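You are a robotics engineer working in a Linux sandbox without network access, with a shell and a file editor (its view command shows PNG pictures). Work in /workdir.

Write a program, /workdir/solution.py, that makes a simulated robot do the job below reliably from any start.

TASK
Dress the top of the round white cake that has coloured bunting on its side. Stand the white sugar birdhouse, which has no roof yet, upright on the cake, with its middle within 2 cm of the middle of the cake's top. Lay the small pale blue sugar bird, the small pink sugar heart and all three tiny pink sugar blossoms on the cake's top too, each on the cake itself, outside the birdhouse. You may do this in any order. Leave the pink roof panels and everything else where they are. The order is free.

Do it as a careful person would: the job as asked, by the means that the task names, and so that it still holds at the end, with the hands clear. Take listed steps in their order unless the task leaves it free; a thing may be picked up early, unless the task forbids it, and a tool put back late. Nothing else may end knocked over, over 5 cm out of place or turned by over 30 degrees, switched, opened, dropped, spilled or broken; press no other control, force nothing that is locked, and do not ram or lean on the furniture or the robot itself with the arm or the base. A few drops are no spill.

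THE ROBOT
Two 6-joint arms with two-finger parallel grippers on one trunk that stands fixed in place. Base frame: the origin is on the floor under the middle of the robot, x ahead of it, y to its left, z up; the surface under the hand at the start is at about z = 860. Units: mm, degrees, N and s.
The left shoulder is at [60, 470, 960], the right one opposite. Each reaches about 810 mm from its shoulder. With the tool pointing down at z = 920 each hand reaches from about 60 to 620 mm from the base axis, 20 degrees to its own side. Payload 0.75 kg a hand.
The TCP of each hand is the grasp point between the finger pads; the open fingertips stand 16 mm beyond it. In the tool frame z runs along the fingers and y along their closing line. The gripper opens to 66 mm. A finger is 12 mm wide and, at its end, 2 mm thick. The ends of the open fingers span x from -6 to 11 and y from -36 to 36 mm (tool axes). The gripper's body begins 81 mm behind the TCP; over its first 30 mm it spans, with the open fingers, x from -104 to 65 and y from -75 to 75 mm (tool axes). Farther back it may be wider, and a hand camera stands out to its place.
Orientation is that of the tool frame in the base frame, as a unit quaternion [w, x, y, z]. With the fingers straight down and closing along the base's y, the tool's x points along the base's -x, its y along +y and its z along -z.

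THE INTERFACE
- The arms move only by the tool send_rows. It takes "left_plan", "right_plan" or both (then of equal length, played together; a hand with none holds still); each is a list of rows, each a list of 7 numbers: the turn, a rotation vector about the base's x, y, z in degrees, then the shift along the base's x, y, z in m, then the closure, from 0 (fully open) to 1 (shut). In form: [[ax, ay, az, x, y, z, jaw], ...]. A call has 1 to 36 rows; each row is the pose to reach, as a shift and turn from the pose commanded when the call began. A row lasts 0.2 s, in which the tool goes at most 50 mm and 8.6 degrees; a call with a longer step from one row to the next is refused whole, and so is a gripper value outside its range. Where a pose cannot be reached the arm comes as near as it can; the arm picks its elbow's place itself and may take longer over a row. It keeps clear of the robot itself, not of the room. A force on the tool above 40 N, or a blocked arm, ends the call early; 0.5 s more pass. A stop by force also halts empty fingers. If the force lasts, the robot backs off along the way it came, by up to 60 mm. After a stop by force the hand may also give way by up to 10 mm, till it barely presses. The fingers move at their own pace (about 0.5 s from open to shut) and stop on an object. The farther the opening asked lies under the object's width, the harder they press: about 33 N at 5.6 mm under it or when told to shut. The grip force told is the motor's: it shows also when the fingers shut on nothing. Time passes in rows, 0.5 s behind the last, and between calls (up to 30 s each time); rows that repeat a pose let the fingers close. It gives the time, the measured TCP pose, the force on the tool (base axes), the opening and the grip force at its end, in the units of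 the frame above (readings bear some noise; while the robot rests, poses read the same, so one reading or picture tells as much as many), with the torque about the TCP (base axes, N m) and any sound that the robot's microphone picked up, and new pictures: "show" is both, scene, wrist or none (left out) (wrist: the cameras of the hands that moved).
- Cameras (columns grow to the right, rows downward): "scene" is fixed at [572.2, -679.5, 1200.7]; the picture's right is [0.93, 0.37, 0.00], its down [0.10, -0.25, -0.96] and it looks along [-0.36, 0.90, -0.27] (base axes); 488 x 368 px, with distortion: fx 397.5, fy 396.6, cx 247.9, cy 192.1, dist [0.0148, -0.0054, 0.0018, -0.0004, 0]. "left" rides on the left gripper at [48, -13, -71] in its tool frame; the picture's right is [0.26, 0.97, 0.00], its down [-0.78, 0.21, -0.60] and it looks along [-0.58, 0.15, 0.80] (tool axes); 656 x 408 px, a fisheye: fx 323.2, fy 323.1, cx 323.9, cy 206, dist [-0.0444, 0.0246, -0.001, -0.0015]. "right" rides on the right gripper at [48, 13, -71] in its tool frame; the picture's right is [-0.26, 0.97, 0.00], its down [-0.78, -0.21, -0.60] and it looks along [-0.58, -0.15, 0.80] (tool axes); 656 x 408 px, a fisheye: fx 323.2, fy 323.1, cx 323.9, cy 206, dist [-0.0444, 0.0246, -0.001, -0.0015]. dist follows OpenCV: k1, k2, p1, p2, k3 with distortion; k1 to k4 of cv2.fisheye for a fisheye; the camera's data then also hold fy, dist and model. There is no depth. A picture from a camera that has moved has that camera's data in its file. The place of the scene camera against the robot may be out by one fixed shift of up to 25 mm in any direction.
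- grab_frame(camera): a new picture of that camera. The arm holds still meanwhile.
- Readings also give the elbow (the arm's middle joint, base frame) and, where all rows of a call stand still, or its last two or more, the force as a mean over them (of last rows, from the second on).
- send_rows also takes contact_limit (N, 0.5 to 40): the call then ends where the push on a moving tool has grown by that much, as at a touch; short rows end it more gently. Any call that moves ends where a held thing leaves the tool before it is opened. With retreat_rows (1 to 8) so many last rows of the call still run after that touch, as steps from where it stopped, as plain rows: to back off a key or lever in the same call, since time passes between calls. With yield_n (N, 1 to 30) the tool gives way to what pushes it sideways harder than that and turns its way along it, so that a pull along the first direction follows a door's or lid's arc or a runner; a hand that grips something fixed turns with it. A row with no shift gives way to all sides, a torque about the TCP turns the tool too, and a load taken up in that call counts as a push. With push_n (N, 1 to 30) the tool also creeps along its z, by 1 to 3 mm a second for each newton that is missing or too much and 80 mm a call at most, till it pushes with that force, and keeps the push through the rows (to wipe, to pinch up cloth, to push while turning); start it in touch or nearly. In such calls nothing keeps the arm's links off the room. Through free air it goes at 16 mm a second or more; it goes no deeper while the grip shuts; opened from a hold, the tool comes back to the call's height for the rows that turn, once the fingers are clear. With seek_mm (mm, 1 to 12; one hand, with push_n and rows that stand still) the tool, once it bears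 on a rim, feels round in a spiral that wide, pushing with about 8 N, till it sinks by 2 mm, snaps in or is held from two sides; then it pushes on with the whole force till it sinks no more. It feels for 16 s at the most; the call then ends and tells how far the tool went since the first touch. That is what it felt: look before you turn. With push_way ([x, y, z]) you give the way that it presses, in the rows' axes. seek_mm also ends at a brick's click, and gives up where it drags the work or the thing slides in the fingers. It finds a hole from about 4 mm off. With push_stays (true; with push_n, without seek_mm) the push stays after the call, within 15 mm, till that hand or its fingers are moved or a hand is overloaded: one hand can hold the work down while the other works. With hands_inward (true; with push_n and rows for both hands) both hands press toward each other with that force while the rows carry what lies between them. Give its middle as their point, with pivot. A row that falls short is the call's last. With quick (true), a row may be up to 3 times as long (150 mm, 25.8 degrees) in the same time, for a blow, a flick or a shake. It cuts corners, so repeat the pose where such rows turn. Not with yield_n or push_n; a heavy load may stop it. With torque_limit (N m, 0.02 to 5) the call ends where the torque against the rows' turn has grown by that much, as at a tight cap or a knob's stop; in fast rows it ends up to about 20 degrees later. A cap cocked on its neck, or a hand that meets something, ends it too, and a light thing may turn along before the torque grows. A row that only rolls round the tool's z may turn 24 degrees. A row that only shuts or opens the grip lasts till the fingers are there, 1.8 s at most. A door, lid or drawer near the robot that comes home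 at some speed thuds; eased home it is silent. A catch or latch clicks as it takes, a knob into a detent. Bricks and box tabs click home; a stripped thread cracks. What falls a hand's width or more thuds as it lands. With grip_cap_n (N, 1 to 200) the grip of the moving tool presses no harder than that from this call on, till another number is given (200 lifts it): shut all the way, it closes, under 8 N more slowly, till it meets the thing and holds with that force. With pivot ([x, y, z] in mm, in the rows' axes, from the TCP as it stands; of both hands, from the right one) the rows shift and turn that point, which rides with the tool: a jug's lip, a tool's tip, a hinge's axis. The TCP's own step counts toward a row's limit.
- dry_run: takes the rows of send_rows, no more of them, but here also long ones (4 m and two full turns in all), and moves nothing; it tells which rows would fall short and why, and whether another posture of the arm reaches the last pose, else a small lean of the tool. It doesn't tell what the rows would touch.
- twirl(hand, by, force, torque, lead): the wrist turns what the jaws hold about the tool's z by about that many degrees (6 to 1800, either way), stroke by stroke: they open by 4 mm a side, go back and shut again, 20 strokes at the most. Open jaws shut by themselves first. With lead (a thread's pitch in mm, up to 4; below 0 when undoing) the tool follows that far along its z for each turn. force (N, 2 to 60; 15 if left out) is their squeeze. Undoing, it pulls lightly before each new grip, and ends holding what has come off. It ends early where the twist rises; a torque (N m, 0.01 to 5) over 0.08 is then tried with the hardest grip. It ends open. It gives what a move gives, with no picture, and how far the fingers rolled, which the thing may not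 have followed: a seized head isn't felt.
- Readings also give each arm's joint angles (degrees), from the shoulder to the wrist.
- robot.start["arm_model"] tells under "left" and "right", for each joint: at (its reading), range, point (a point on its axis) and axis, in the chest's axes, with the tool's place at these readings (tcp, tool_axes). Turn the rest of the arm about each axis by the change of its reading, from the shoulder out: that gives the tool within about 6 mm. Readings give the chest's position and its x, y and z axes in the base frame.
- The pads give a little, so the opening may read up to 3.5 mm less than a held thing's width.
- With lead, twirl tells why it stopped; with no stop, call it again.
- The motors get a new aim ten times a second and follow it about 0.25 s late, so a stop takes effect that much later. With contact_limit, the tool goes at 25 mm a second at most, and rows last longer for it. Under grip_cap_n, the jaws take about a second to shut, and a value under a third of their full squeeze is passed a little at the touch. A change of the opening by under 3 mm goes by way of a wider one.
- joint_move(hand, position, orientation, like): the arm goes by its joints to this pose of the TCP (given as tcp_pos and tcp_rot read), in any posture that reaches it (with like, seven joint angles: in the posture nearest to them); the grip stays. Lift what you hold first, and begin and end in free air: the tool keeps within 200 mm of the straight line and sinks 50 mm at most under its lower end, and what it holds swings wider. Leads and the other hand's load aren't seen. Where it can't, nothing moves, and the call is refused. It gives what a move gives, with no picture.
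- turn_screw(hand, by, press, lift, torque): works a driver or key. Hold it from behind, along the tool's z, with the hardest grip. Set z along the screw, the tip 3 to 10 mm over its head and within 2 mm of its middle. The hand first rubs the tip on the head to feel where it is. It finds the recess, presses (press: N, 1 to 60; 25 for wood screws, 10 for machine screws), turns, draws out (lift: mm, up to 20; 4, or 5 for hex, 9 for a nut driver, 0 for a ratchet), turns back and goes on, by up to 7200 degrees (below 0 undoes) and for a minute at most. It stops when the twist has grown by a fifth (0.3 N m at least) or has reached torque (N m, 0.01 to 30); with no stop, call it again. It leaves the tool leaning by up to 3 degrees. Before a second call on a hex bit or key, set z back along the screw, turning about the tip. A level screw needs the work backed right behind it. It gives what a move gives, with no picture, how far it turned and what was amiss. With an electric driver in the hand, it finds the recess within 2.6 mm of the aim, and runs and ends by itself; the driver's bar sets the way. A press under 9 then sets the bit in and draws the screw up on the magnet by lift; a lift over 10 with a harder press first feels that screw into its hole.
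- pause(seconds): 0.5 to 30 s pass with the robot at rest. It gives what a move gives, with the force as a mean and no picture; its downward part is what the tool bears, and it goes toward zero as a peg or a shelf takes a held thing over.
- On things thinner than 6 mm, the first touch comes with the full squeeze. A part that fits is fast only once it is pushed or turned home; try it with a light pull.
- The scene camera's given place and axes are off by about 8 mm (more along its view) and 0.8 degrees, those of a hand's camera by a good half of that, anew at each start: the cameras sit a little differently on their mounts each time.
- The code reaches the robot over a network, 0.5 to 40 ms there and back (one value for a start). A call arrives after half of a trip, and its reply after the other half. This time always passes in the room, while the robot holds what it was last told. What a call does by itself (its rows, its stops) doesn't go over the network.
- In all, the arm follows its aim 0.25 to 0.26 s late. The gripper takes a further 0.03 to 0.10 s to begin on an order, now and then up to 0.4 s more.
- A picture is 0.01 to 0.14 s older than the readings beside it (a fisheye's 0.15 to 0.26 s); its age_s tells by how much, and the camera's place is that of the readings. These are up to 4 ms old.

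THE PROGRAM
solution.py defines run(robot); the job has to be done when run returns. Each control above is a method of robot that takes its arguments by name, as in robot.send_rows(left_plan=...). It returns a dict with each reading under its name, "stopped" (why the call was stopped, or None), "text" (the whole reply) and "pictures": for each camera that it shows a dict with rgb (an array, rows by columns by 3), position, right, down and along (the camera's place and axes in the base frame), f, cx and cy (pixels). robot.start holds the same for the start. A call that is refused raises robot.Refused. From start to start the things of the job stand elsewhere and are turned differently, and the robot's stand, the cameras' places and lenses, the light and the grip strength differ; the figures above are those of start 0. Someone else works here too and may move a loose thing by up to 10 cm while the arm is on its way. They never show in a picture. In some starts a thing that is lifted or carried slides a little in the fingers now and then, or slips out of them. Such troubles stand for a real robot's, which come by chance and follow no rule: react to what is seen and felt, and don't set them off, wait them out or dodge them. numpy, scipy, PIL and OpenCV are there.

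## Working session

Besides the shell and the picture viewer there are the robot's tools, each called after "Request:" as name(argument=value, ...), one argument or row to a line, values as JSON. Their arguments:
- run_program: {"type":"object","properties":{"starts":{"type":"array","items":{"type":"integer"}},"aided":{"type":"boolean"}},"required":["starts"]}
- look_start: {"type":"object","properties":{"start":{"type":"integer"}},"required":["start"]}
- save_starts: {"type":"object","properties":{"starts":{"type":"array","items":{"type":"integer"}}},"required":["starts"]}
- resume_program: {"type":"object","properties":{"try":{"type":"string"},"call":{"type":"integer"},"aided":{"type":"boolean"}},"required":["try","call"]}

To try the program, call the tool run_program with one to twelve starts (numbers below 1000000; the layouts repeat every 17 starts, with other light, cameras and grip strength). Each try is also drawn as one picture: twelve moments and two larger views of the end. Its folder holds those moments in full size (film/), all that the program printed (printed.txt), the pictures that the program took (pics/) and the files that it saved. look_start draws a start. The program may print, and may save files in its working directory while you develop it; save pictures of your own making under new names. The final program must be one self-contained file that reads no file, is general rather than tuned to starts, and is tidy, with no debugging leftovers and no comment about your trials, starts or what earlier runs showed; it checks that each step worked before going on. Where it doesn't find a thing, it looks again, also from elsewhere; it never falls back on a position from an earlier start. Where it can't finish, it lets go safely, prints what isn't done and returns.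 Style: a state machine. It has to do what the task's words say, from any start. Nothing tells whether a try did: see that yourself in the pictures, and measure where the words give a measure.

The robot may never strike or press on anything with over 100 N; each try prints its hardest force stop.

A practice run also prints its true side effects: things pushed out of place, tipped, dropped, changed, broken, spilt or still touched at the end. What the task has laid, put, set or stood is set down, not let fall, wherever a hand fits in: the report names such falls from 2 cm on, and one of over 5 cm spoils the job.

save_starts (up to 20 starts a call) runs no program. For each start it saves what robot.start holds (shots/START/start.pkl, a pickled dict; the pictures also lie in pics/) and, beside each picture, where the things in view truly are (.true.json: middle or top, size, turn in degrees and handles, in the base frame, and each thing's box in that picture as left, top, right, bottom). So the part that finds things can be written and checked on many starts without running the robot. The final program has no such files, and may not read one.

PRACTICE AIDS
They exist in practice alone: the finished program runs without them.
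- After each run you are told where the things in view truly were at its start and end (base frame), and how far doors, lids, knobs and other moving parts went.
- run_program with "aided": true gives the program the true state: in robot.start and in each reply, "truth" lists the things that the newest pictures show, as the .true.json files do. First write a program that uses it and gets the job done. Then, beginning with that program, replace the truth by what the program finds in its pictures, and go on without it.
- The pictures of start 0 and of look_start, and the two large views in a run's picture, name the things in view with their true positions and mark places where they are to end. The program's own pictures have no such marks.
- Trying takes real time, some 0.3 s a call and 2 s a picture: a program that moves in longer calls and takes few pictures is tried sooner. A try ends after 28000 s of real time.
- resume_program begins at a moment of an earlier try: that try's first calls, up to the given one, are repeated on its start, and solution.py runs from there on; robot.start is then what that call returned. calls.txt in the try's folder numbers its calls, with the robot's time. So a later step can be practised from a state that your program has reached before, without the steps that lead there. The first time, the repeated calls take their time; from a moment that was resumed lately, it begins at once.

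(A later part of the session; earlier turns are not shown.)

```bash
cd /workdir && ls && ls src dev && wc -l src/*.py && cat build.sh && cat src/a_geometry.py src/b_camera.py
```

```text
build.sh
dev
pics
runs
shots
solution.py
src
start0
dev:
ba.py
exp_house.py
exp_push.py
fing.py
fitkin.py
geo.py
kin.py
lab.py
lab_head.py
load.py
rec.py
test_cal.py
trace.py

src:
a_geometry.py
b_camera.py
c_things.py
d_planner.py
e_arm.py
f_job.py
  128 src/a_geometry.py
  311 src/b_camera.py
  405 src/c_things.py
  286 src/d_planner.py
  131 src/e_arm.py
  390 src/f_job.py
 1651 total
#!/bin/bash
cd /workdir
python - "$@" <<'PY'
import glob,sys
parts=[open(f).read().strip('\n') for f in sorted(glob.glob('src/*.py'))]
s='\n\n\n'.join(parts)+'\n'
for a in sys.argv[1:]:
    if a.endswith('.py'): s+=open(a).read()
if 'dev' in sys.argv: s+='\nDBG = print\nDBG2 = lambda *a: None\n'+open('dev/rec.py').read()
else: s=''.join(l for l in s.splitlines(True) if not l.lstrip().startswith('DBG'))
open('solution.py','w').write(s)
compile(s,'solution.py','exec')
print(len(s.splitlines()),'lines')
PY
"""Dress the cake: lay five sugar decorations on it and stand the birdhouse in their middle.

The arms' readings are off by some degrees, so the program first calibrates itself: each hand
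camera against its own fingers, and the joints against the grain of the table. Every thing is
found in the hand cameras' pictures, looked at again before it is taken, set down by touch and
looked for on the cake afterwards. Lengths are in mm, angles in degrees, all in the base frame.
"""
import functools
import itertools
from collections import Counter
from dataclasses import dataclass

import cv2
import numpy as np
from scipy.ndimage import map_coordinates
from scipy.optimize import least_squares
from scipy.spatial.transform import Rotation

SIDE = {"left": 1, "right": -1}
UP = np.array([0.0, 0.0, 1.0])
TABLE = 860.0
MAT_THICKNESS = 3.0


# ------------------------------------------------------------------ geometry and kinematics

UPPER_ARM = np.array([60.0, 0.0, 300.0])
FOREARM = 300.0
HAND = 199.8
TIP_Z, TIP_NEAR, TIP_FAR = 16.0, 8.6, -1.2      # the fingertips' edge, in tool axes
FULL_OPENING = 66.0


def turn(vector):
    return Rotation.from_rotvec(vector, degrees=True).as_matrix()


def turn_vector(matrix):
    return Rotation.from_matrix(matrix).as_rotvec(degrees=True)


def about_y(angle):
    c, s = np.cos(np.radians(angle)), np.sin(np.radians(angle))
    return np.array([[c, 0, s], [0, 1, 0], [-s, 0, c]])


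def about_z(angle):
    c, s = np.cos(np.radians(angle)), np.sin(np.radians(angle))
    return np.array([[c, -s, 0], [s, c, 0], [0, 0, 1]])


def heading(angle):
    return about_z(angle)[:2, 0]


def bearing(vector):
    return np.degrees(np.arctan2(vector[1], vector[0]))


def wrap(angle, period=360.0):
    return (angle + period / 2) % period - period / 2


def norm(vectors):
    return np.linalg.norm(vectors, axis=-1)


def tool_axes(yaw, lean):
    """Fingers down, then leant to point towards the bearing yaw; they close across it."""
    return about_z(yaw) @ about_y(180 - lean)


def shoulder(hand):
    return np.array([60.0, 470.0 * SIDE[hand], 960.0])


def forward(hand, q):
    """The TCP and the tool's axes at six joint angles."""
    axes = about_z(q[0]) @ about_y(q[1])
    point = shoulder(hand) + axes @ UPPER_ARM
    axes = axes @ about_y(q[2])
    point = point + axes[:, 2] * FOREARM
    axes = axes @ about_z(q[3]) @ about_y(q[4]) @ about_z(q[5])
    return point + axes[:, 2] * HAND, axes


def inverse(hand, tcp, axes):
    """The joint angles for a pose; the arm comes out stretched where that is too far."""
    wrist = tcp - axes[:, 2] * HAND - shoulder(hand)
    upper, span = norm(UPPER_ARM), norm(wrist)
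    crook = np.degrees(np.arctan2(UPPER_ARM[0], UPPER_ARM[2]))
    bend, rise = np.degrees(np.arccos(np.clip(
        [(span ** 2 - upper ** 2 - FOREARM ** 2) / (2 * upper * FOREARM),
         (span ** 2 + upper ** 2 - FOREARM ** 2) / (2 * upper * span)], -1, 1)))
    swing = bearing(wrist)
    lift = np.degrees(np.arctan2(norm(wrist[:2]), wrist[2])) - rise - crook
    m = (about_z(swing) @ about_y(lift + bend + crook)).T @ axes
    wrist_angles = np.degrees([np.arctan2(m[1, 2], m[0, 2]), np.arccos(np.clip(m[2, 2], -1, 1)),
                               np.arctan2(m[2, 1], -m[2, 0])])
    return np.array([swing, lift, bend + crook, *wrist_angles])


def comfortable(q):
    """Whether joint angles keep well away from the stretched arm and from every limit."""
    return 40 < q[2] < 160 and abs(q[3]) < 70 and 20 < q[4] < 118 and abs(q[5]) < 155


def read_joints(hand, reply):
    w, x, y, z = reply[hand + "_tcp_rot"]
    return inverse(hand, np.array(reply[hand + "_tcp_pos"]),
                   Rotation.from_quat([x, y, z, w]).as_matrix())


def pinch_point(lean):
    """The middle of what the pads catch of a flat thing, level with their low corner (tool axes)."""
    return np.array([10.5, 0.0, TIP_Z]) + 5.5 * np.exp(-abs(lean) / 20) * tool_axes(0, lean)[0]


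def stance_pose(stance):
    """The TCP and the tool's axes at a stance: the pinch point's x, y, z, the yaw and the lean."""
    axes = tool_axes(stance[3], stance[4])
    return stance[:3] - axes @ pinch_point(stance[4]), axes


def stance_joints(hand, stance):
    return inverse(hand, *stance_pose(np.asarray(stance, float)))


# ------------------------------------------------------------------ pictures and calibration

GRID_ORIGIN = np.array([150.0, -640.0])         # the part of the table that is mapped
GRID_SIZE = np.array([700.0, 1280.0])


def table_grid(step, z=TABLE, origin=GRID_ORIGIN, size=GRID_SIZE):
    x, y = np.meshgrid(*(np.arange(o, o + s, step) for o, s in zip(origin, size)), indexing="ij")
    return np.stack([x, y, np.full_like(x, z)], -1).astype(np.float32)


def blur(image, sigma):
    return cv2.GaussianBlur(image, (0, 0), sigma)


def disc(radius):
    return cv2.getStructuringElement(cv2.MORPH_ELLIPSE, (2 * radius + 1, 2 * radius + 1))


def finger_sections(opening, side):
    """Corners of a finger's cross-sections from its tip to the rail, in tool axes."""
    middle = (TIP_NEAR + TIP_FAR) / 2
    # height over the tip; then y and half the width, of the inner and of the outer face
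    shape = ((0, 0, 5, 2.2, 5), (44, 4.3, 21, 21.3, 14), (54, 5.3, 25, 29, 22),
             (66, 6.5, 25, 31, 22), (72, 7, 18, 33, 18), (97, 7, 20, 33, 20))
    return np.array([[[middle + x * half, side * (opening / 2 + y), TIP_Z - row[0]]
                      for y, half in (row[1:3], row[3:]) for x in (-1, 1)] for row in shape])


def finger_edges(opening):
    """Points on the fingers' outline as the hand camera sees it, and the outline's direction."""
    points, directions = [], []
    for side in (-1, 1):
        def at(x, y, height):
            return np.array([x, side * (opening / 2 + y), TIP_Z - height])
        for a, b, shares in ((at(TIP_NEAR, 2.16, 0), at(14.2, 14.3, 28), np.linspace(0.12, 1, 14)),
                             (at(TIP_FAR, 0, 0), at(TIP_NEAR, 0, 0), np.linspace(0.2, 0.8, 6)),
                             (at(-14.2, 3.5, 36), at(TIP_FAR, 0, 0), np.linspace(0, 0.9, 14))):
            points.append(a + np.outer(shares, b - a))
            directions.append(np.tile(side * (b - a) / norm(b - a), (len(shares), 1)))
    return np.vstack(points), np.vstack(directions)


def stretch(angle, lens):
    """The fisheye's distortion at an angle from its axis."""
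    t = angle * angle
    return 1 + t * (lens[0] + t * (lens[1] + t * (lens[2] + t * lens[3])))


@functools.cache
def pixel_rays(shape, focal, centre, lens):
    """The direction of every pixel, in the camera's axes."""
    flat = (np.moveaxis(np.indices(shape)[::-1], 0, -1) - centre) / focal
    radius = angle = norm(flat)[..., None] + 1e-9
    for _ in range(6):
        angle = radius / stretch(angle, lens)
    return np.concatenate([np.sin(angle) * flat / radius, np.cos(angle)], -1).astype(np.float32)


class View:
    """A hand camera's picture. The calibration keeps its pose (place, axes) up to date."""

    def __init__(self, hand, reply):
        picture = reply["pictures"][hand]
        self.hand, self.rgb, self.clock = hand, picture["rgb"], reply["clock"]
        self.focal = np.array([picture["f"], picture["fy"]], np.float32)
        self.centre = np.array([picture["cx"], picture["cy"]], np.float32)
        self.lens = tuple(map(float, picture["dist"]))
        self.rays = pixel_rays(self.rgb.shape[:2], tuple(self.focal), tuple(self.centre), self.lens)
        self.opening = reply[hand + "_width"]
        self.joints = read_joints(hand, reply)
        self.place = np.array(picture["position"], float)
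        self.axes = Rotation.from_matrix(
            np.array([picture[name] for name in ("right", "down", "along")]).T).as_matrix()
        tcp, axes = forward(hand, self.joints)
        self.given_mount = axes.T @ (self.place - tcp), axes.T @ self.axes
        self.slack = np.zeros(6)        # the turn and shift that the arm's model leaves over
        self.free = None                # the pixels that the fingers don't hide
        smooth = blur(self.rgb.astype(np.float32), 0.7)
        brightest = smooth.max(-1)
        self.pale = smooth.min(-1) / (brightest + 8) * np.clip(brightest / 50 - 0.6, 0, 1)

    def pixels_of_local(self, points):
        radius = np.hypot(points[..., 0], points[..., 1]) + 1e-9
        angle = np.minimum(np.arctan2(radius, points[..., 2]), 1.6)
        scale = angle * stretch(angle, self.lens) / radius
        return points[..., :2] * scale[..., None] * self.focal + self.centre

    def local(self, points):
        return (points - self.place.astype(points.dtype)) @ self.axes.astype(points.dtype)

    def pixels(self, points):
        return self.pixels_of_local(self.local(np.asarray(points)))

    def sample(self, image, points):
        """An image's values at a two-dimensional array of points; 0 outside the picture."""
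        where = self.pixels(points).astype(np.float32)
        return cv2.remap(image, where[..., 0], where[..., 1], cv2.INTER_LINEAR)

    def footprint(self, points):
        """About how many mm of a level surface one pixel covers at points."""
        away = points - self.place.astype(points.dtype)
        return (away * away).sum(-1) / np.abs(away[..., 2]) / self.focal[0]

    def mask_fingers(self, mount):
        lit = cv2.dilate(self.rgb.max(-1), disc(2)) > 12
        hidden = (~lit).astype(np.uint8)
        for side in (-1, 1):
            sections = (finger_sections(self.opening, side) - mount[0]) @ mount[1]
            for pair in zip(sections, sections[1:]):
                hull = cv2.convexHull(self.pixels_of_local(np.vstack(pair)).astype(np.int32))
                cv2.fillConvexPoly(hidden, hull, 1)
        self.free = 1 - cv2.dilate(hidden, disc(3)).astype(np.float32)

    def surfaces(self):
        """Masks of the bare wood and of the green cutting mat."""
        r, g, b = cv2.split(blur(self.rgb.astype(np.float32), 1))
        wood = ((r > 70) & (r > g) & (g > 1.08 * b) & (r > 1.2 * b)).astype(np.uint8)
        mat = ((g > 1.15 * r) & (g > 45)).astype(np.uint8)
        return (cv2.morphologyEx(wood, cv2.MORPH_OPEN, disc(3)),
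                cv2.morphologyEx(mat, cv2.MORPH_CLOSE, disc(2)))


def fit_mount(views):
    """The camera's place and axes on the tool, from the fingers' outline in its pictures."""
    place = np.mean([view.given_mount[0] for view in views], 0)
    axes = Rotation.from_matrix([view.given_mount[1] for view in views]).mean().as_matrix()
    view = views[0]
    bright = np.median([v.rgb.max(-1) for v in views], 0)
    points, directions = finger_edges(np.mean([v.opening for v in views]))

    def project(change, tool_points):
        return view.pixels_of_local((tool_points - place - change[3:]) @ turn(change[:3]) @ axes)

    change = np.zeros(6)
    for reach in (45, 25, 12, 6, 3, 3):
        pixels = project(change, points)
        along = project(change, points + 0.1 * directions) - pixels
        outward = along[:, ::-1] * [1, -1] / norm(along)[:, None]
        steps = np.arange(-reach - 3, reach + 3.1, 0.25)
        probes = pixels[:, None] + steps[:, None] * outward[:, None]
        values = map_coordinates(bright, [probes[..., 1], probes[..., 0]], order=1, mode="nearest")
        windows = np.lib.stride_tricks.sliding_window_view(values, 25, axis=1)
        dark, light = windows[..., 0], windows[..., -1]
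        contrast = (light - dark) / (light + dark + 20) * (dark < 110)
        best = contrast.argmax(1)
        edge = windows[np.arange(len(best)), best]
        lit_share = np.clip((edge - edge[:, :1]) / (edge[:, -1:] - edge[:, :1] + 1e-6), 0, 1)
        found = pixels + (steps[best] + 6.125 - 0.25 * lit_share.sum(1))[:, None] * outward
        weight = (contrast.max(1) > 0.2) / max(0.5, reach / 10)
        change = least_squares(
            lambda c: np.r_[((project(c, points) - found) * outward).sum(1) * weight,
                            c[:3] / 0.4, c[3:] / 8], change, loss="soft_l1").x
    return place + change[3:], turn(change[:3]) @ axes


class Grain:
    """The fine pattern of wood and mat that a view shows, laid flat on the table's plane."""

    def __init__(self, view, step):
        self.view, self.step, self.place, self.axes = view, step, view.place, view.axes
        grid = table_grid(step)
        wood, mat = view.surfaces()
        usable = cv2.erode((wood | mat) * view.free, disc(2))
        shade = np.log(view.rgb.sum(-1, dtype=np.float32) + 20)
        both = view.sample(cv2.merge([shade, usable, mat.astype(np.float32)]), grid)
        self.seen = ((both[..., 1] > 0.99) & (view.footprint(grid) < 2.6)).astype(np.float32)
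        self.on_mat = both[..., 2] > 0.5
        fine, wide = (blur(both[..., 0] * self.seen, mm / step) / (blur(self.seen, mm / step) + 1e-6)
                      for mm in (1.0, 5.0))
        self.pattern = (fine - wide) * self.seen

    def rays(self, cells):
        points = np.c_[GRID_ORIGIN + cells * self.step, np.full(len(cells), TABLE)]
        return (points - self.place) @ self.axes

    def match(self, other, reach):
        """Patches that both show, as a Tie, or None."""
        half, reach = int(24 / self.step), int(reach / self.step)
        shared = cv2.blur(self.seen * other.seen, (2 * half + 1, 2 * half + 1))
        edge, found = half + reach, []
        for i, j in itertools.product(*(range(edge, n - edge, half + 2) for n in shared.shape)):
            if shared[i, j] < 0.85:
                continue
            score = cv2.matchTemplate(
                other.pattern[i - edge:i + edge + 1, j - edge:j + edge + 1],
                self.pattern[i - half:i + half + 1, j - half:j + half + 1], cv2.TM_CCOEFF_NORMED)
            _, best, _, (col, row) = cv2.minMaxLoc(score)
            if best < 0.6 or min(row, col) < 1 or max(row, col) >= 2 * reach:
                continue
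            s = score[row - 1:row + 2, col - 1:col + 2].astype(float)
            cross = (s[2, 0] + s[0, 2] - s[2, 2] - s[0, 0]) / 4
            curve = np.array([[2 * best - s[0, 1] - s[2, 1], cross],
                              [cross, 2 * best - s[1, 0] - s[1, 2]]])
            sharpness, ways = np.linalg.eigh(curve)
            if sharpness[0] < 1e-4:
                continue
            rest = np.linalg.solve(curve, [(s[2, 1] - s[0, 1]) / 2, (s[1, 2] - s[1, 0]) / 2])
            if abs(rest).max() < 1.5:
                weight = ways * np.sqrt(np.minimum(sharpness / (1.02 - best), 1)) @ ways.T
                found.append(((i, j), rest + (i + row - reach, j + col - reach), weight,
                              TABLE + MAT_THICKNESS * self.on_mat[i, j]))
        if len(found) < 4:
            return None
        here, there, weights, heights = map(np.array, zip(*found))
        return Tie((self.view, other.view), (self.rays(here), other.rays(there)), weights, heights)


@dataclass
class Tie:
    """Rays of two views that meet the table in the same points."""
    views: tuple
    rays: tuple
    weights: np.ndarray
    heights: np.ndarray


class Calibration:
    """Each arm's joint offsets and camera mount, adjusted so that all pictures agree."""

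    OFFSET_SPREAD = np.array([1.5, 1.0, 1.0, 3.0, 3.0, 3.0])
    TCP_SPREAD = 4.0
    SLACK_SPREAD = np.array([0.1, 0.1, 0.1, 0.5, 0.5, 0.7])

    def __init__(self, views):
        self.views, self.ties = list(views), []
        self.offsets = {hand: np.zeros(6) for hand in SIDE}
        self.mounts = {hand: fit_mount([v for v in views if v.hand == hand]) for hand in SIDE}
        for view in views:
            view.mask_fingers(self.mounts[view.hand])
            self.locate(view)
        for step, reach, tolerance in ((2.0, 36, 3.0), (2.0, 36, 1.5), (1.25, 6, 0.5)):
            grains = [Grain(view, step) for view in views]
            self.ties = list(filter(None, (one.match(other, reach)
                                           for one, other in itertools.combinations(grains, 2))))
            self.adjust(tolerance)

    def view(self, hand, reply):
        view = View(hand, reply)
        view.mask_fingers(self.mounts[hand])
        self.locate(view)
        return view

    def agreement(self, hand):
        """How many patches of a hand's pictures meet their counterparts within a millimetre."""
        total = 0
        for tie in self.ties:
            if all(view.hand == hand for view in tie.views):
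                (a, _), (b, _) = (self.landing(view, rays, tie.heights)
                                  for view, rays in zip(tie.views, tie.rays))
                total += (norm(a - b) < 1).sum()
        return total

    def camera(self, hand, joints):
        tcp, axes = forward(hand, joints)
        return tcp + axes @ self.mounts[hand][0], axes @ self.mounts[hand][1]

    def locate(self, view):
        place, axes = self.camera(view.hand, view.joints + self.offsets[view.hand])
        view.place, view.axes = place + view.slack[3:], turn(view.slack[:3]) @ axes

    def joint_effects(self, view):
        """The camera's turn and shift for a degree of each joint."""
        joints = view.joints + self.offsets[view.hand]
        place, axes = self.camera(view.hand, joints)
        moved = [self.camera(view.hand, joints + 0.01 * unit) for unit in np.eye(6)]
        return np.array([np.r_[turn_vector(a @ axes.T), p - place] for p, a in moved]).T / 0.01

    @staticmethod
    def landing(view, rays, heights):
        """Where rays meet the table, and how that changes with the camera's turn and shift."""
        rays = rays @ view.axes.T
        rays = rays * ((heights - view.place[2]) / rays[:, 2])[:, None]
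        slide = np.zeros((len(rays), 2, 3))
        slide[:, :, :2] = np.eye(2)
        slide[:, :, 2] = -rays[:, :2] / rays[:, 2:]
        swing = np.radians(np.cross(rays[:, None], slide))
        return (view.place + rays)[:, :2], np.concatenate([swing, slide], -1)

    def adjust(self, tolerance):
        """Robust Gauss-Newton on the joint offsets and on each view's slack."""
        arm_at = {hand: 6 * i + np.arange(6) for i, hand in enumerate(SIDE)}
        view_at = {view: 12 + 6 * i + np.arange(6) for i, view in enumerate(self.views)}
        prior = np.diag(np.r_[np.tile(self.OFFSET_SPREAD, 2),
                              np.tile(self.SLACK_SPREAD, len(self.views))] ** -2.0)
        for hand in SIDE:
            joints = np.mean([view.joints for view in self.views if view.hand == hand], 0)
            shifts = np.array([forward(hand, joints + unit)[0] - forward(hand, joints)[0]
                               for unit in np.eye(6)]) / self.TCP_SPREAD
            prior[np.ix_(arm_at[hand], arm_at[hand])] += shifts @ shifts.T
        for _ in range(12):
            state = np.concatenate([self.offsets[h] for h in SIDE] + [v.slack for v in self.views])
            effects = {view: np.c_[self.joint_effects(view), np.eye(6)] for view in self.views}
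            normal, slope = prior.copy(), prior @ state
            for tie in self.ties:
                (a, da), (b, db) = (self.landing(view, rays, tie.heights)
                                    for view, rays in zip(tie.views, tie.rays))
                miss = (tie.weights @ (a - b)[..., None])[..., 0]
                trust = 1.5 / tolerance / np.sqrt(1 + (2 * norm(miss) / tolerance) ** 2)
                rows = np.concatenate([da @ effects[tie.views[0]], -db @ effects[tie.views[1]]], -1)
                rows = (tie.weights @ rows * trust[:, None, None]).reshape(-1, 24)
                at = np.concatenate([np.r_[arm_at[v.hand], view_at[v]] for v in tie.views])
                np.add.at(normal, np.ix_(at, at), rows.T @ rows)
                np.add.at(slope, at, rows.T @ (miss * trust[:, None]).ravel())
            state = state - np.linalg.solve(normal, slope)
            self.offsets = {hand: state[arm_at[hand]] for hand in SIDE}
            for view in self.views:
                view.slack = state[view_at[view]]
                self.locate(view)
```

```bash
cd /workdir && cat src/c_things.py
```

```text
# ------------------------------------------------------------------ finding the things

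WORK_ORIGIN = np.array([195.0, -480.0])         # where on the table the things are looked for
WORK_SIZE = np.array([465.0, 960.0])
CAKE_RADIUS, CAKE_HEIGHT = 76.0, 100.0
CAKE_TOP = TABLE + CAKE_HEIGHT
CAKE_SHAPE = np.array([[*(radius * heading(angle)), z] for angle in range(0, 360, 8)
                       for radius, z in ((77, 2), (76, 93), (73.5, 98), (68, CAKE_HEIGHT))])
HOUSE_SIZE = np.array([67.0, 45.0, 91.0])       # from eave to eave, from gable to gable, height
HOUSE_FOOT = np.array([48.0, 45.0])
HOUSE_SHAPE = np.array([[x, y, z] for y in (-22.5, 22.5)
                        for x, z in ((-24, 0), (24, 0), (33.5, 60), (0, 91), (-33.5, 60))])
# The edges of the birdhouse that show between the fingers: their ends, the way across them, and
# whether the picture is sure to get darker that way.
HOUSE_EDGES = ([((-31, y, 59), (0, y, 91), (0, way, 0), True)
                for y, way in ((-22.5, -1), (-19.5, 1), (19.5, -1), (22.5, 1))]
               + [((34, 21 * y, 61), (0, 21 * y, 91), (0.5, 0.7 * y, 0.5), False) for y in (-1, 1)]
               + [((x, -19, z), (x, 19, z), (1, 0, 0.5 * (not sure)), sure)
                  for x, z, sure in ((-28.5, 59, True), (31.5, 59, False), (21, 0, False), (-23, 0, False))])
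HOUSE_WALLS = ([(x, y, z) for y in (-21, 21) for x, z in
                ((-24, 58), (-12, 70), (0, 82), (12, 70), (24, 58), (0, 62), (-12, 50), (12, 50))]
               + [(x, y, 55) for x in (-29, 29) for y in (-15, -9, -3, 3, 9, 15)])
SHAPES = {"cake": CAKE_SHAPE, "birdhouse": HOUSE_SHAPE}
PIECE_HEIGHT = 3.0


@dataclass
class Kind:
    count: int
    tint: tuple         # log(red / green) and log(blue / green), against white
    tolerance: float
    size: tuple         # its least and greatest width as it lies flat
    span: float         # the least that the fingers read on it


KINDS = {"bird": Kind(1, (-0.09, 0.08), 0.07, (18.7, 30.2), 15.0),
         "heart": Kind(1, (0.48, 0.32), 0.18, (12.5, 16.0), 11.0),
         "blossom": Kind(3, (0.24, 0.12), 0.12, (9.9, 10.8), 7.5)}


class Solid:
    """A white convex thing of known shape, placed by the middle of its foot."""

    def __init__(self, name, place, yaw=0.0):
        self.name, self.place, self.yaw = name, np.array(place, float), yaw
        self.pitch = 0.0                        # only in the hand is it ever aslant
        self.sighted, self.support = 0, 0.0     # outline points in sight; the share borne out
        self.seen = 0.0                         # when a picture last showed it

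    def corners(self):
        return SHAPES[self.name] @ (about_z(self.yaw) @ about_y(self.pitch)).T + self.place

    def outline(self, view):
        """Points along the outline that a view has of it, and the outward direction at each."""
        rays = self.corners() - view.place
        ahead = rays.mean(0) / norm(rays.mean(0))
        across = np.linalg.svd(ahead[None])[2][1:]
        flat = rays @ across.T / np.maximum(rays @ ahead, 1)[:, None]
        loop = rays[cv2.convexHull(flat.astype(np.float32), returnPoints=False)[:, 0]]
        ends = np.roll(loop, -1, 0)
        normals = np.cross(loop, ends)
        normals *= (-np.sign(normals @ ahead) / norm(normals))[:, None]
        marks = np.r_[0, np.cumsum(norm(ends - loop))]
        way = np.interp(np.arange(1, marks[-1], 3), marks, np.arange(len(marks)))
        edge, share = way.astype(int), way[:, None] % 1
        return view.place + loop[edge] + share * (ends - loop)[edge], normals[edge]

    def cover(self, view, margin):
        """A mask of the pixels that it takes up in a view, with a margin in mm."""
        points, outward = self.outline(view)
        outward, first = np.unique(outward, axis=0, return_index=True)
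        limits = margin / norm(points[first] - view.place)
        inside = np.ones(view.free.shape, bool)
        for normal, limit in zip((outward @ view.axes).astype(np.float32), limits):
            inside &= view.rays @ normal < limit
        return inside.astype(np.float32)

    def edges(self, view, usable, reach):
        """For each outline point in sight: how far outside it white ends, and how clearly."""
        points, outward = self.outline(view)
        steps = np.linspace(-reach - 2, reach + 2, int(4 * reach) + 9)
        probes = points[:, None] + steps[:, None] * outward[:, None]
        seen = (view.sample(usable, probes).min(1) > 0.99) & (norm(points - view.place) < 520)
        if self.name == "birdhouse":        # without a roof it has no ridge
            seen &= points[:, 2] < self.place[2] + HOUSE_SIZE[2] - 1
        pale = view.sample(view.pale, probes)
        drops = sum(pale[:, i:i - 8 or None] * np.sign(4 - i) for i in range(9)) / 4
        return points[seen], outward[seen], steps[4:-4][drops.argmax(1)][seen], drops.max(1)[seen]

    def fitted(self, views, others):
        """A copy, shifted and turned onto its outline in the views."""
        fit = Solid(self.name, self.place, self.yaw)
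        usable = [unhidden(view, others) for view in views]
        for reach in (14, 8, 4, 3):
            points, outward, misses, drops = map(np.concatenate, zip(
                *(fit.edges(view, mask, reach) for view, mask in zip(views, usable))))
            rows = np.c_[outward[:, :2], np.radians(np.cross(points - fit.place, outward)[:, 2])]
            change = np.zeros(3)
            for _ in range(4):
                left = misses - rows @ change
                weighted = rows.T * np.clip(drops / 0.15, 0, 1) ** 2 / (1 + (3 * left / reach) ** 2)
                change = np.linalg.solve(weighted @ rows + 0.5 * np.eye(3), weighted @ misses)
            fit.place, fit.yaw = fit.place + np.r_[change[:2], 0], fit.yaw + change[2]
        good = (drops > 0.07) & (abs(misses - rows @ change) < 1.8)
        fit.sighted, fit.support = len(good), good.sum() / (len(good) + 12)
        fit.seen = views[-1].clock
        return fit

    def missing_from(self, view, others, white):
        """Whether a view shows the coloured table where this should be."""
        inside = self.cover(view, -4) * unhidden(view, others) > 0.5
        coloured = abs(tints(view.rgb[inside]) - white).sum(-1) > 0.33
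        return inside.sum() > 400 and np.mean(np.maximum(*view.surfaces())[inside] * coloured) > 0.6


def tints(rgb):
    """log(red / green) and log(blue / green) of pixels."""
    return np.log((rgb[..., ::2] + 10.0) / (rgb[..., 1:2] + 10.0))


def unhidden(view, solids):
    """The pixels of a view that show neither the fingers nor any of the solids."""
    return np.min([view.free] + [1 - solid.cover(view, 2) for solid in solids if solid], 0)


def find_solids(name, views, others, yaws):
    """Fits of a solid to the white spots on the table that are about its size, the best first."""
    step, (width, _, height) = 4.0, np.ptp(SHAPES[name], axis=0)
    white, seen = 0, 0
    for view in views:
        usable = unhidden(view, others)
        both = cv2.merge([np.clip((view.pale - 0.6) / 0.15, 0, 1) * usable, usable])
        for z in TABLE + height * np.array([0.15, 0.45, 0.75]):
            layer = view.sample(both, table_grid(step, z, WORK_ORIGIN, WORK_SIZE))
            white, seen = white + layer[..., 0], seen + layer[..., 1]
    filled = (white / (seen + 0.5)) ** 2
    response = blur(filled, width / 6 / step) - blur(filled, width / 1.5 / step)
    fits = []
    for _ in range(4):
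        row, col = map(int, np.unravel_index(response.argmax(), response.shape))
        cv2.circle(response, (col, row), int(width / 2 / step), -1, -1)
        place = np.r_[WORK_ORIGIN + step * np.array([row, col]), TABLE]
        fits += [Solid(name, place, yaw).fitted(views, others) for yaw in yaws]
    return sorted(fits, key=lambda fit: -fit.support)


def find_held_house(view, pinch, house):
    """The birdhouse's foot and pitch between the fingers, by a random search along its edges."""
    starts, ends, ways, sure = (np.repeat(part, 10, 0) for part in zip(*HOUSE_EDGES))
    edges = starts + np.tile(np.linspace(0.06, 0.94, 10), len(HOUSE_EDGES))[:, None] * (ends - starts)
    pivot, level_axes = 60 * UP, about_z(house.yaw)
    probes = np.float32(np.vstack([edges - 1.6 * ways, edges + 1.6 * ways, HOUSE_WALLS]) - pivot)
    image = cv2.merge([np.log(blur(np.float32(view.rgb.min(-1)), 1.5) + 20), view.pale])
    expected = np.r_[(house.place - pinch) @ level_axes + about_y(house.pitch) @ pivot, 0, house.pitch, 0]

    def scores(poses):      # each pose: the pivot's shift from the pinch point, and a turn about it
        axes, pivots = level_axes @ turn(poses[:, 3:]), pinch + poses[:, :3] @ level_axes.T
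        points = probes @ np.float32(axes).transpose(0, 2, 1) + np.float32(pivots)[:, None]
        light, dark, walls = np.split(view.sample(image, points), [len(sure), 2 * len(sure)], 1)
        steps = (light - dark)[..., 0] * (np.minimum(light, dark)[..., 0] > 2)
        return (np.clip(np.where(sure, steps, abs(steps)) / 0.2, -0.5, 1).mean(1)
                - 2 * ((walls[..., 0] > 2) & (walls[..., 1] < 0.55)).mean(1)
                - poses ** 2 @ [0, 0.004, 0, 0.002, 0, 0.002]
                + 0.2 * np.exp(-(poses - expected) ** 2 @ [0.02, 0, 0.02, 0, 0.03, 0]))

    random = np.random.default_rng(0)
    poses = np.vstack([random.uniform([-35, 0, -30, 0, -50, 0], [35, 0, 48, 0, 50, 0], (25000, 6)),
                       random.normal(expected, 1.5, (100, 6))])
    for spread in (2.5, 2, 1.5, 1, 0.7, 0):
        best = poses[np.argsort(-scores(poses))[:100]]
        poses = np.vstack([best, np.repeat(best, 30, 0)
                           + spread * random.normal(0, [1, 0.4, 1, 1, 2, 1], (3000, 6))])
    pose = best[:30].mean(0) if scores(best[:1])[0] > 0.5 else expected
    DBG("   held", pose - expected, scores(best[:1]))
    return pinch + level_axes @ (pose[:3] - turn(pose[3:]) @ pivot), pose[4]


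def bare_spots(views):
    """Places on the table around which the pictures show nothing but wood."""
    grid = table_grid(10, TABLE, WORK_ORIGIN, WORK_SIZE)
    wood = np.max([view.sample(view.surfaces()[0] * view.free, grid) for view in views], 0)
    return grid[::3, ::3][cv2.erode(wood, disc(6), borderValue=0)[::3, ::3] > 0.5]


def has_bunting(cake, views):
    angles, heights = np.meshgrid(np.radians(np.arange(0, 360, 2)), np.arange(50, 85, 2))
    radial = np.stack([np.cos(angles), np.sin(angles), 0 * angles], -1)
    band = cake.place + 0.98 * CAKE_RADIUS * radial + heights[..., None] * UP
    shares = [0.0]
    for view in views:
        rays = view.place - band
        facing = ((rays * radial).sum(-1) > 0.4 * norm(rays)) & (view.sample(view.free, band) > 0.99)
        if facing.sum() > 200:
            shares.append(np.mean(view.sample(view.pale, band)[facing] < 0.6))
    return 0.05 < max(shares) < 0.7


@dataclass(eq=False)
class Piece:
    """A small decoration, placed by the middle of its underside."""
    name: str
    place: np.ndarray
    outline: np.ndarray     # seen from above, around its place
    flat: bool              # whether it has the size of one that lies flat
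    coarseness: float       # mm to a pixel in the picture that gave its place
    seen: float             # when a picture last showed it
    fell: bool = False      # whether it may have fallen to where it lies

    def hull(self):
        return self.place[:2] + self.outline


class Surface:
    """The table or the cake's top as one view shows it, laid flat: what stands out on it."""

    STEP = 0.7

    def __init__(self, view, usable, cake, level):
        self.view, self.cake, self.level = view, cake, level
        region = (WORK_ORIGIN, WORK_SIZE) if level == TABLE else (cake.place[:2] - 80, (160, 160))
        self.grid = grid = table_grid(self.STEP, level + PIECE_HEIGHT, *region)
        self.seen = seen = (view.sample(usable, grid) > 0.99) & (view.footprint(grid) < 2.4)
        seen[[0, -1]] = seen[:, [0, -1]] = False
        self.rgb = view.sample(blur(view.rgb.astype(np.float32), 0.6), grid)
        red, green, blue = cv2.split(self.rgb + 10)
        red, blue = red / green, blue / green
        if level == TABLE:      # wood lacks blue and the mat lacks red; the decorations have both
            self.ground = view.sample(np.maximum(*view.surfaces()), grid) > 0
            signal = blue * np.clip((red - 0.3) / 0.45, 0, 1) * np.clip(green / 60, 0, 1)
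            usual = np.median(np.r_[signal[seen & self.ground & (red > 1.1)], 0.7])
            signal = np.where(seen, np.clip(signal, usual - 0.05, 2), usual)
            self.strength = (signal - cv2.medianBlur(np.uint8(signal * 127), 71) / 127) / 0.1
        else:
            red, blue = (ratio - np.median(np.r_[ratio[seen], 1]) for ratio in (red, blue))
            self.strength = np.hypot(red, blue) * seen / 0.045
            self.ground = self.strength < 1

    def bare_at(self, place):
        """Whether the view shows clearly that nothing lies at a place."""
        row, col = np.int32((place - self.grid[0, 0])[:2] / self.STEP)
        box = np.s_[max(row - 7, 0):row + 8, max(col - 7, 0):col + 8]
        return (self.view.footprint(place) < 1.4 and self.seen[box].sum() == 15 * 15
                and np.mean(self.strength[box] > 0.8) < 0.1)

    def blobs(self):
        """The points and the tint of each spot that the view shows whole, with ground around it."""
        count, labels, boxes, _ = cv2.connectedComponentsWithStats(np.uint8(self.strength > 1))
        wall = CAKE_RADIUS + 5 if self.level == TABLE else 0
        for label in range(1, count):
            col, row, width, height, cells = boxes[label]
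            if not 20 < cells * self.STEP ** 2 < 1400:
                continue
            box = np.s_[max(row - 9, 0):row + height + 9, max(col - 9, 0):col + width + 9]
            blob, strength, seen = labels[box] == label, self.strength[box], self.seen[box]
            peak = np.percentile(strength[blob], 80)
            blob &= strength > 0.5 * peak
            near, far = (cv2.dilate(np.uint8(blob), disc(radius)) > 0 for radius in (2, 9))
            in_the_open = norm(self.grid[box][..., :2] - self.cake.place[:2]) > wall
            around = far & seen & (labels[box] != label)
            if seen[near & in_the_open].all() and self.ground[box][around].sum() > 0.6 * around.sum():
                core = self.rgb[box][blob & (strength > 0.85 * peak)]
                yield self.grid[box][blob][:, :2].copy(), np.median(tints(core), 0)

    def pieces(self, white):
        """The decorations: known by size and rough tint if they lie flat, else by their very tint."""
        ways = np.array([heading(angle) for angle in range(0, 180, 10)])
        for points, tint in self.blobs():
            place = np.r_[points.mean(0), self.level]
            outline = cv2.convexHull(points)[:, 0] - place[:2]
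            widths, coarseness = np.ptp(outline @ ways.T, axis=0), self.view.footprint(place)
            size, fits = np.array([widths.min(), widths.max()]), []
            for name, kind in KINDS.items():
                flat = (abs(size - kind.size) < 0.1 * size + max(0.4, 2 * coarseness - 1.6)).all()
                off_tint = norm(tint - white - kind.tint) / kind.tolerance
                if flat and off_tint < 1.4 or off_tint < 1 and 0.5 < size[1] / kind.size[1] < 2.1:
                    fits.append((not flat, off_tint, name))
            DBG2(self, place, size, coarseness, tint - white, fits)
            if fits:
                yield Piece(min(fits)[2], place, outline, not min(fits)[0], coarseness, self.view.clock)


def on_cake(thing):
    return thing is not None and thing.place[2] == CAKE_TOP


class Scene:
    """Where the cake, the birdhouse and the decorations are, as the newest pictures tell."""

    def __init__(self, cake, views):
        self.cake, self.pieces = cake, []
        self.load = None            # the thing in the hand
        self.fallen = set()         # the names of things that left the hand high over the cake's top
        self.clock = views[-1].clock
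        self.bare_spots = bare_spots(views)
        self.white = {hand: self.white_of([v for v in views if v.hand == hand]) for hand in SIDE}
        self.house = self.find_house(views, 0.5)
        for view in views:
            self.notice_house(view)
            self.notice_pieces(view)

    def white_of(self, views):
        """The tint that a camera gives to the cake's white top."""
        top = table_grid(4, CAKE_TOP, self.cake.place[:2] - 45, (90, 90))
        rgb = np.vstack([v.sample(v.rgb, top)[v.sample(v.free, top) > 0.99] for v in views])
        return np.median(tints(rgb), 0) if len(rgb) else np.zeros(2)

    def find_house(self, views, support):
        fits = find_solids("birdhouse", views, [self.cake], (0, 45, 90, 135))
        return next((fit for fit in fits if fit.support > support and fit.sighted > 75), None)

    def find_house_on_cake(self, view):
        top = self.cake.place + CAKE_HEIGHT * UP
        places = [top] + [top + np.r_[30 * heading(angle), 0] for angle in range(0, 360, 45)]
        fit = max((Solid("birdhouse", place, yaw).fitted([view], [self.cake])
                   for place in places for yaw in (0, 45, 90, 135)), key=lambda fit: fit.support)
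        return fit if fit.support > 0.72 and norm(fit.place - top) < 60 else None

    def offset(self, thing):
        return thing.place[:2] - self.cake.place[:2]

    def forget(self, thing):
        self.pieces = [piece for piece in self.pieces if piece is not thing]

    def lift(self, thing):
        self.forget(thing)
        self.fallen.discard(thing.name)
        self.load = thing

    def release(self, place, outline):
        """Note where the load was set down; it counts once a picture has shown it there."""
        self.load.place, self.load.seen = place, -1.0
        if isinstance(self.load, Piece):
            self.pieces.append(Piece(self.load.name, place, outline, True, np.inf, -1.0))
        else:
            self.load.pitch = 0.0
        self.load = None

    def lose(self, height):
        """Note that the load has left the fingers at some height."""
        if self.load is self.house:
            self.house = None
        if self.load and height > CAKE_TOP + 20:
            self.fallen.add(self.load.name)
        self.load = None

    def notice(self, view):
        self.clock = view.clock
        self.notice_cake(view)
        if self.load is None or self.load is not self.house:
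            self.notice_house(view)
        self.notice_pieces(view)

    def notice_cake(self, view):
        fit = self.cake.fitted([view], [self.house])
        if fit.support < 0.45 and self.cake.missing_from(view, [self.house], self.white[view.hand]):
            fit = find_solids("cake", [view], [self.house], (0,))[0]
        if fit.support > 0.5 and fit.sighted > 70:
            for thing in filter(on_cake, self.pieces + [self.house]):
                thing.place = thing.place + (fit.place - self.cake.place)
            self.cake = fit

    def notice_house(self, view):
        if self.house:
            fit = self.house.fitted([view], [self.cake])
            DBG('   house fit', fit.place - self.cake.place, round(fit.yaw), fit.sighted, round(fit.support, 2))
            if fit.support > 0.66 and (fit.sighted > 42 or on_cake(fit)):
                self.house = fit
            elif self.house.missing_from(view, [self.cake], self.white[view.hand]):
                self.house = None
        self.house = self.house or self.find_house([view], 0.72) or self.find_house_on_cake(view)

    def notice_pieces(self, view):
        rim = self.cake.place + [[*(71 * heading(angle)), CAKE_HEIGHT] for angle in range(0, 360, 6)]
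        top = cv2.fillPoly(np.zeros_like(view.free), [np.int32(np.round(view.pixels(rim)))], 1)
        in_front = [self.house] if self.house and self.house.place[2] > TABLE + 50 else []
        for level, usable in ((TABLE, unhidden(view, [self.cake, self.house])),
                              (CAKE_TOP, top * unhidden(view, in_front))):
            surface = Surface(view, usable, self.cake, level)
            known = [piece for piece in self.pieces if piece.place[2] == level]
            for new in surface.pieces(self.white[view.hand]):
                old = min(known, key=lambda piece: norm(piece.place - new.place), default=None)
                if old and norm(old.place - new.place) < (12 if old.name == new.name else 5):
                    known.remove(old)
                    self.update(old, new, view)
                else:
                    new.fell = new.name in self.fallen
                    self.pieces.append(new)
            for piece in known:
                if surface.bare_at(piece.place):
                    self.forget(piece)
        for name, kind in KINDS.items():
            alike = [piece for piece in self.pieces if piece.name == name]
            alike.sort(key=lambda piece: (on_cake(piece) or piece.flat, piece.seen))
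            for piece in alike[:-kind.count]:
                self.forget(piece)

    def update(self, old, new, view):
        """Take over a better sighting. Seen aslant, a decoration on its edge may look flat."""
        old.seen = new.seen
        if new.coarseness < max(1.2 if new.flat else 0.9, old.coarseness):
            away = view.place - new.place
            steep = norm(away[:2]) < 0.5 * away[2]
            new.flat = new.flat and (old.flat or steep or old.coarseness > 0.9)
            new.fell = old.fell
            self.pieces[self.pieces.index(old)] = new
```

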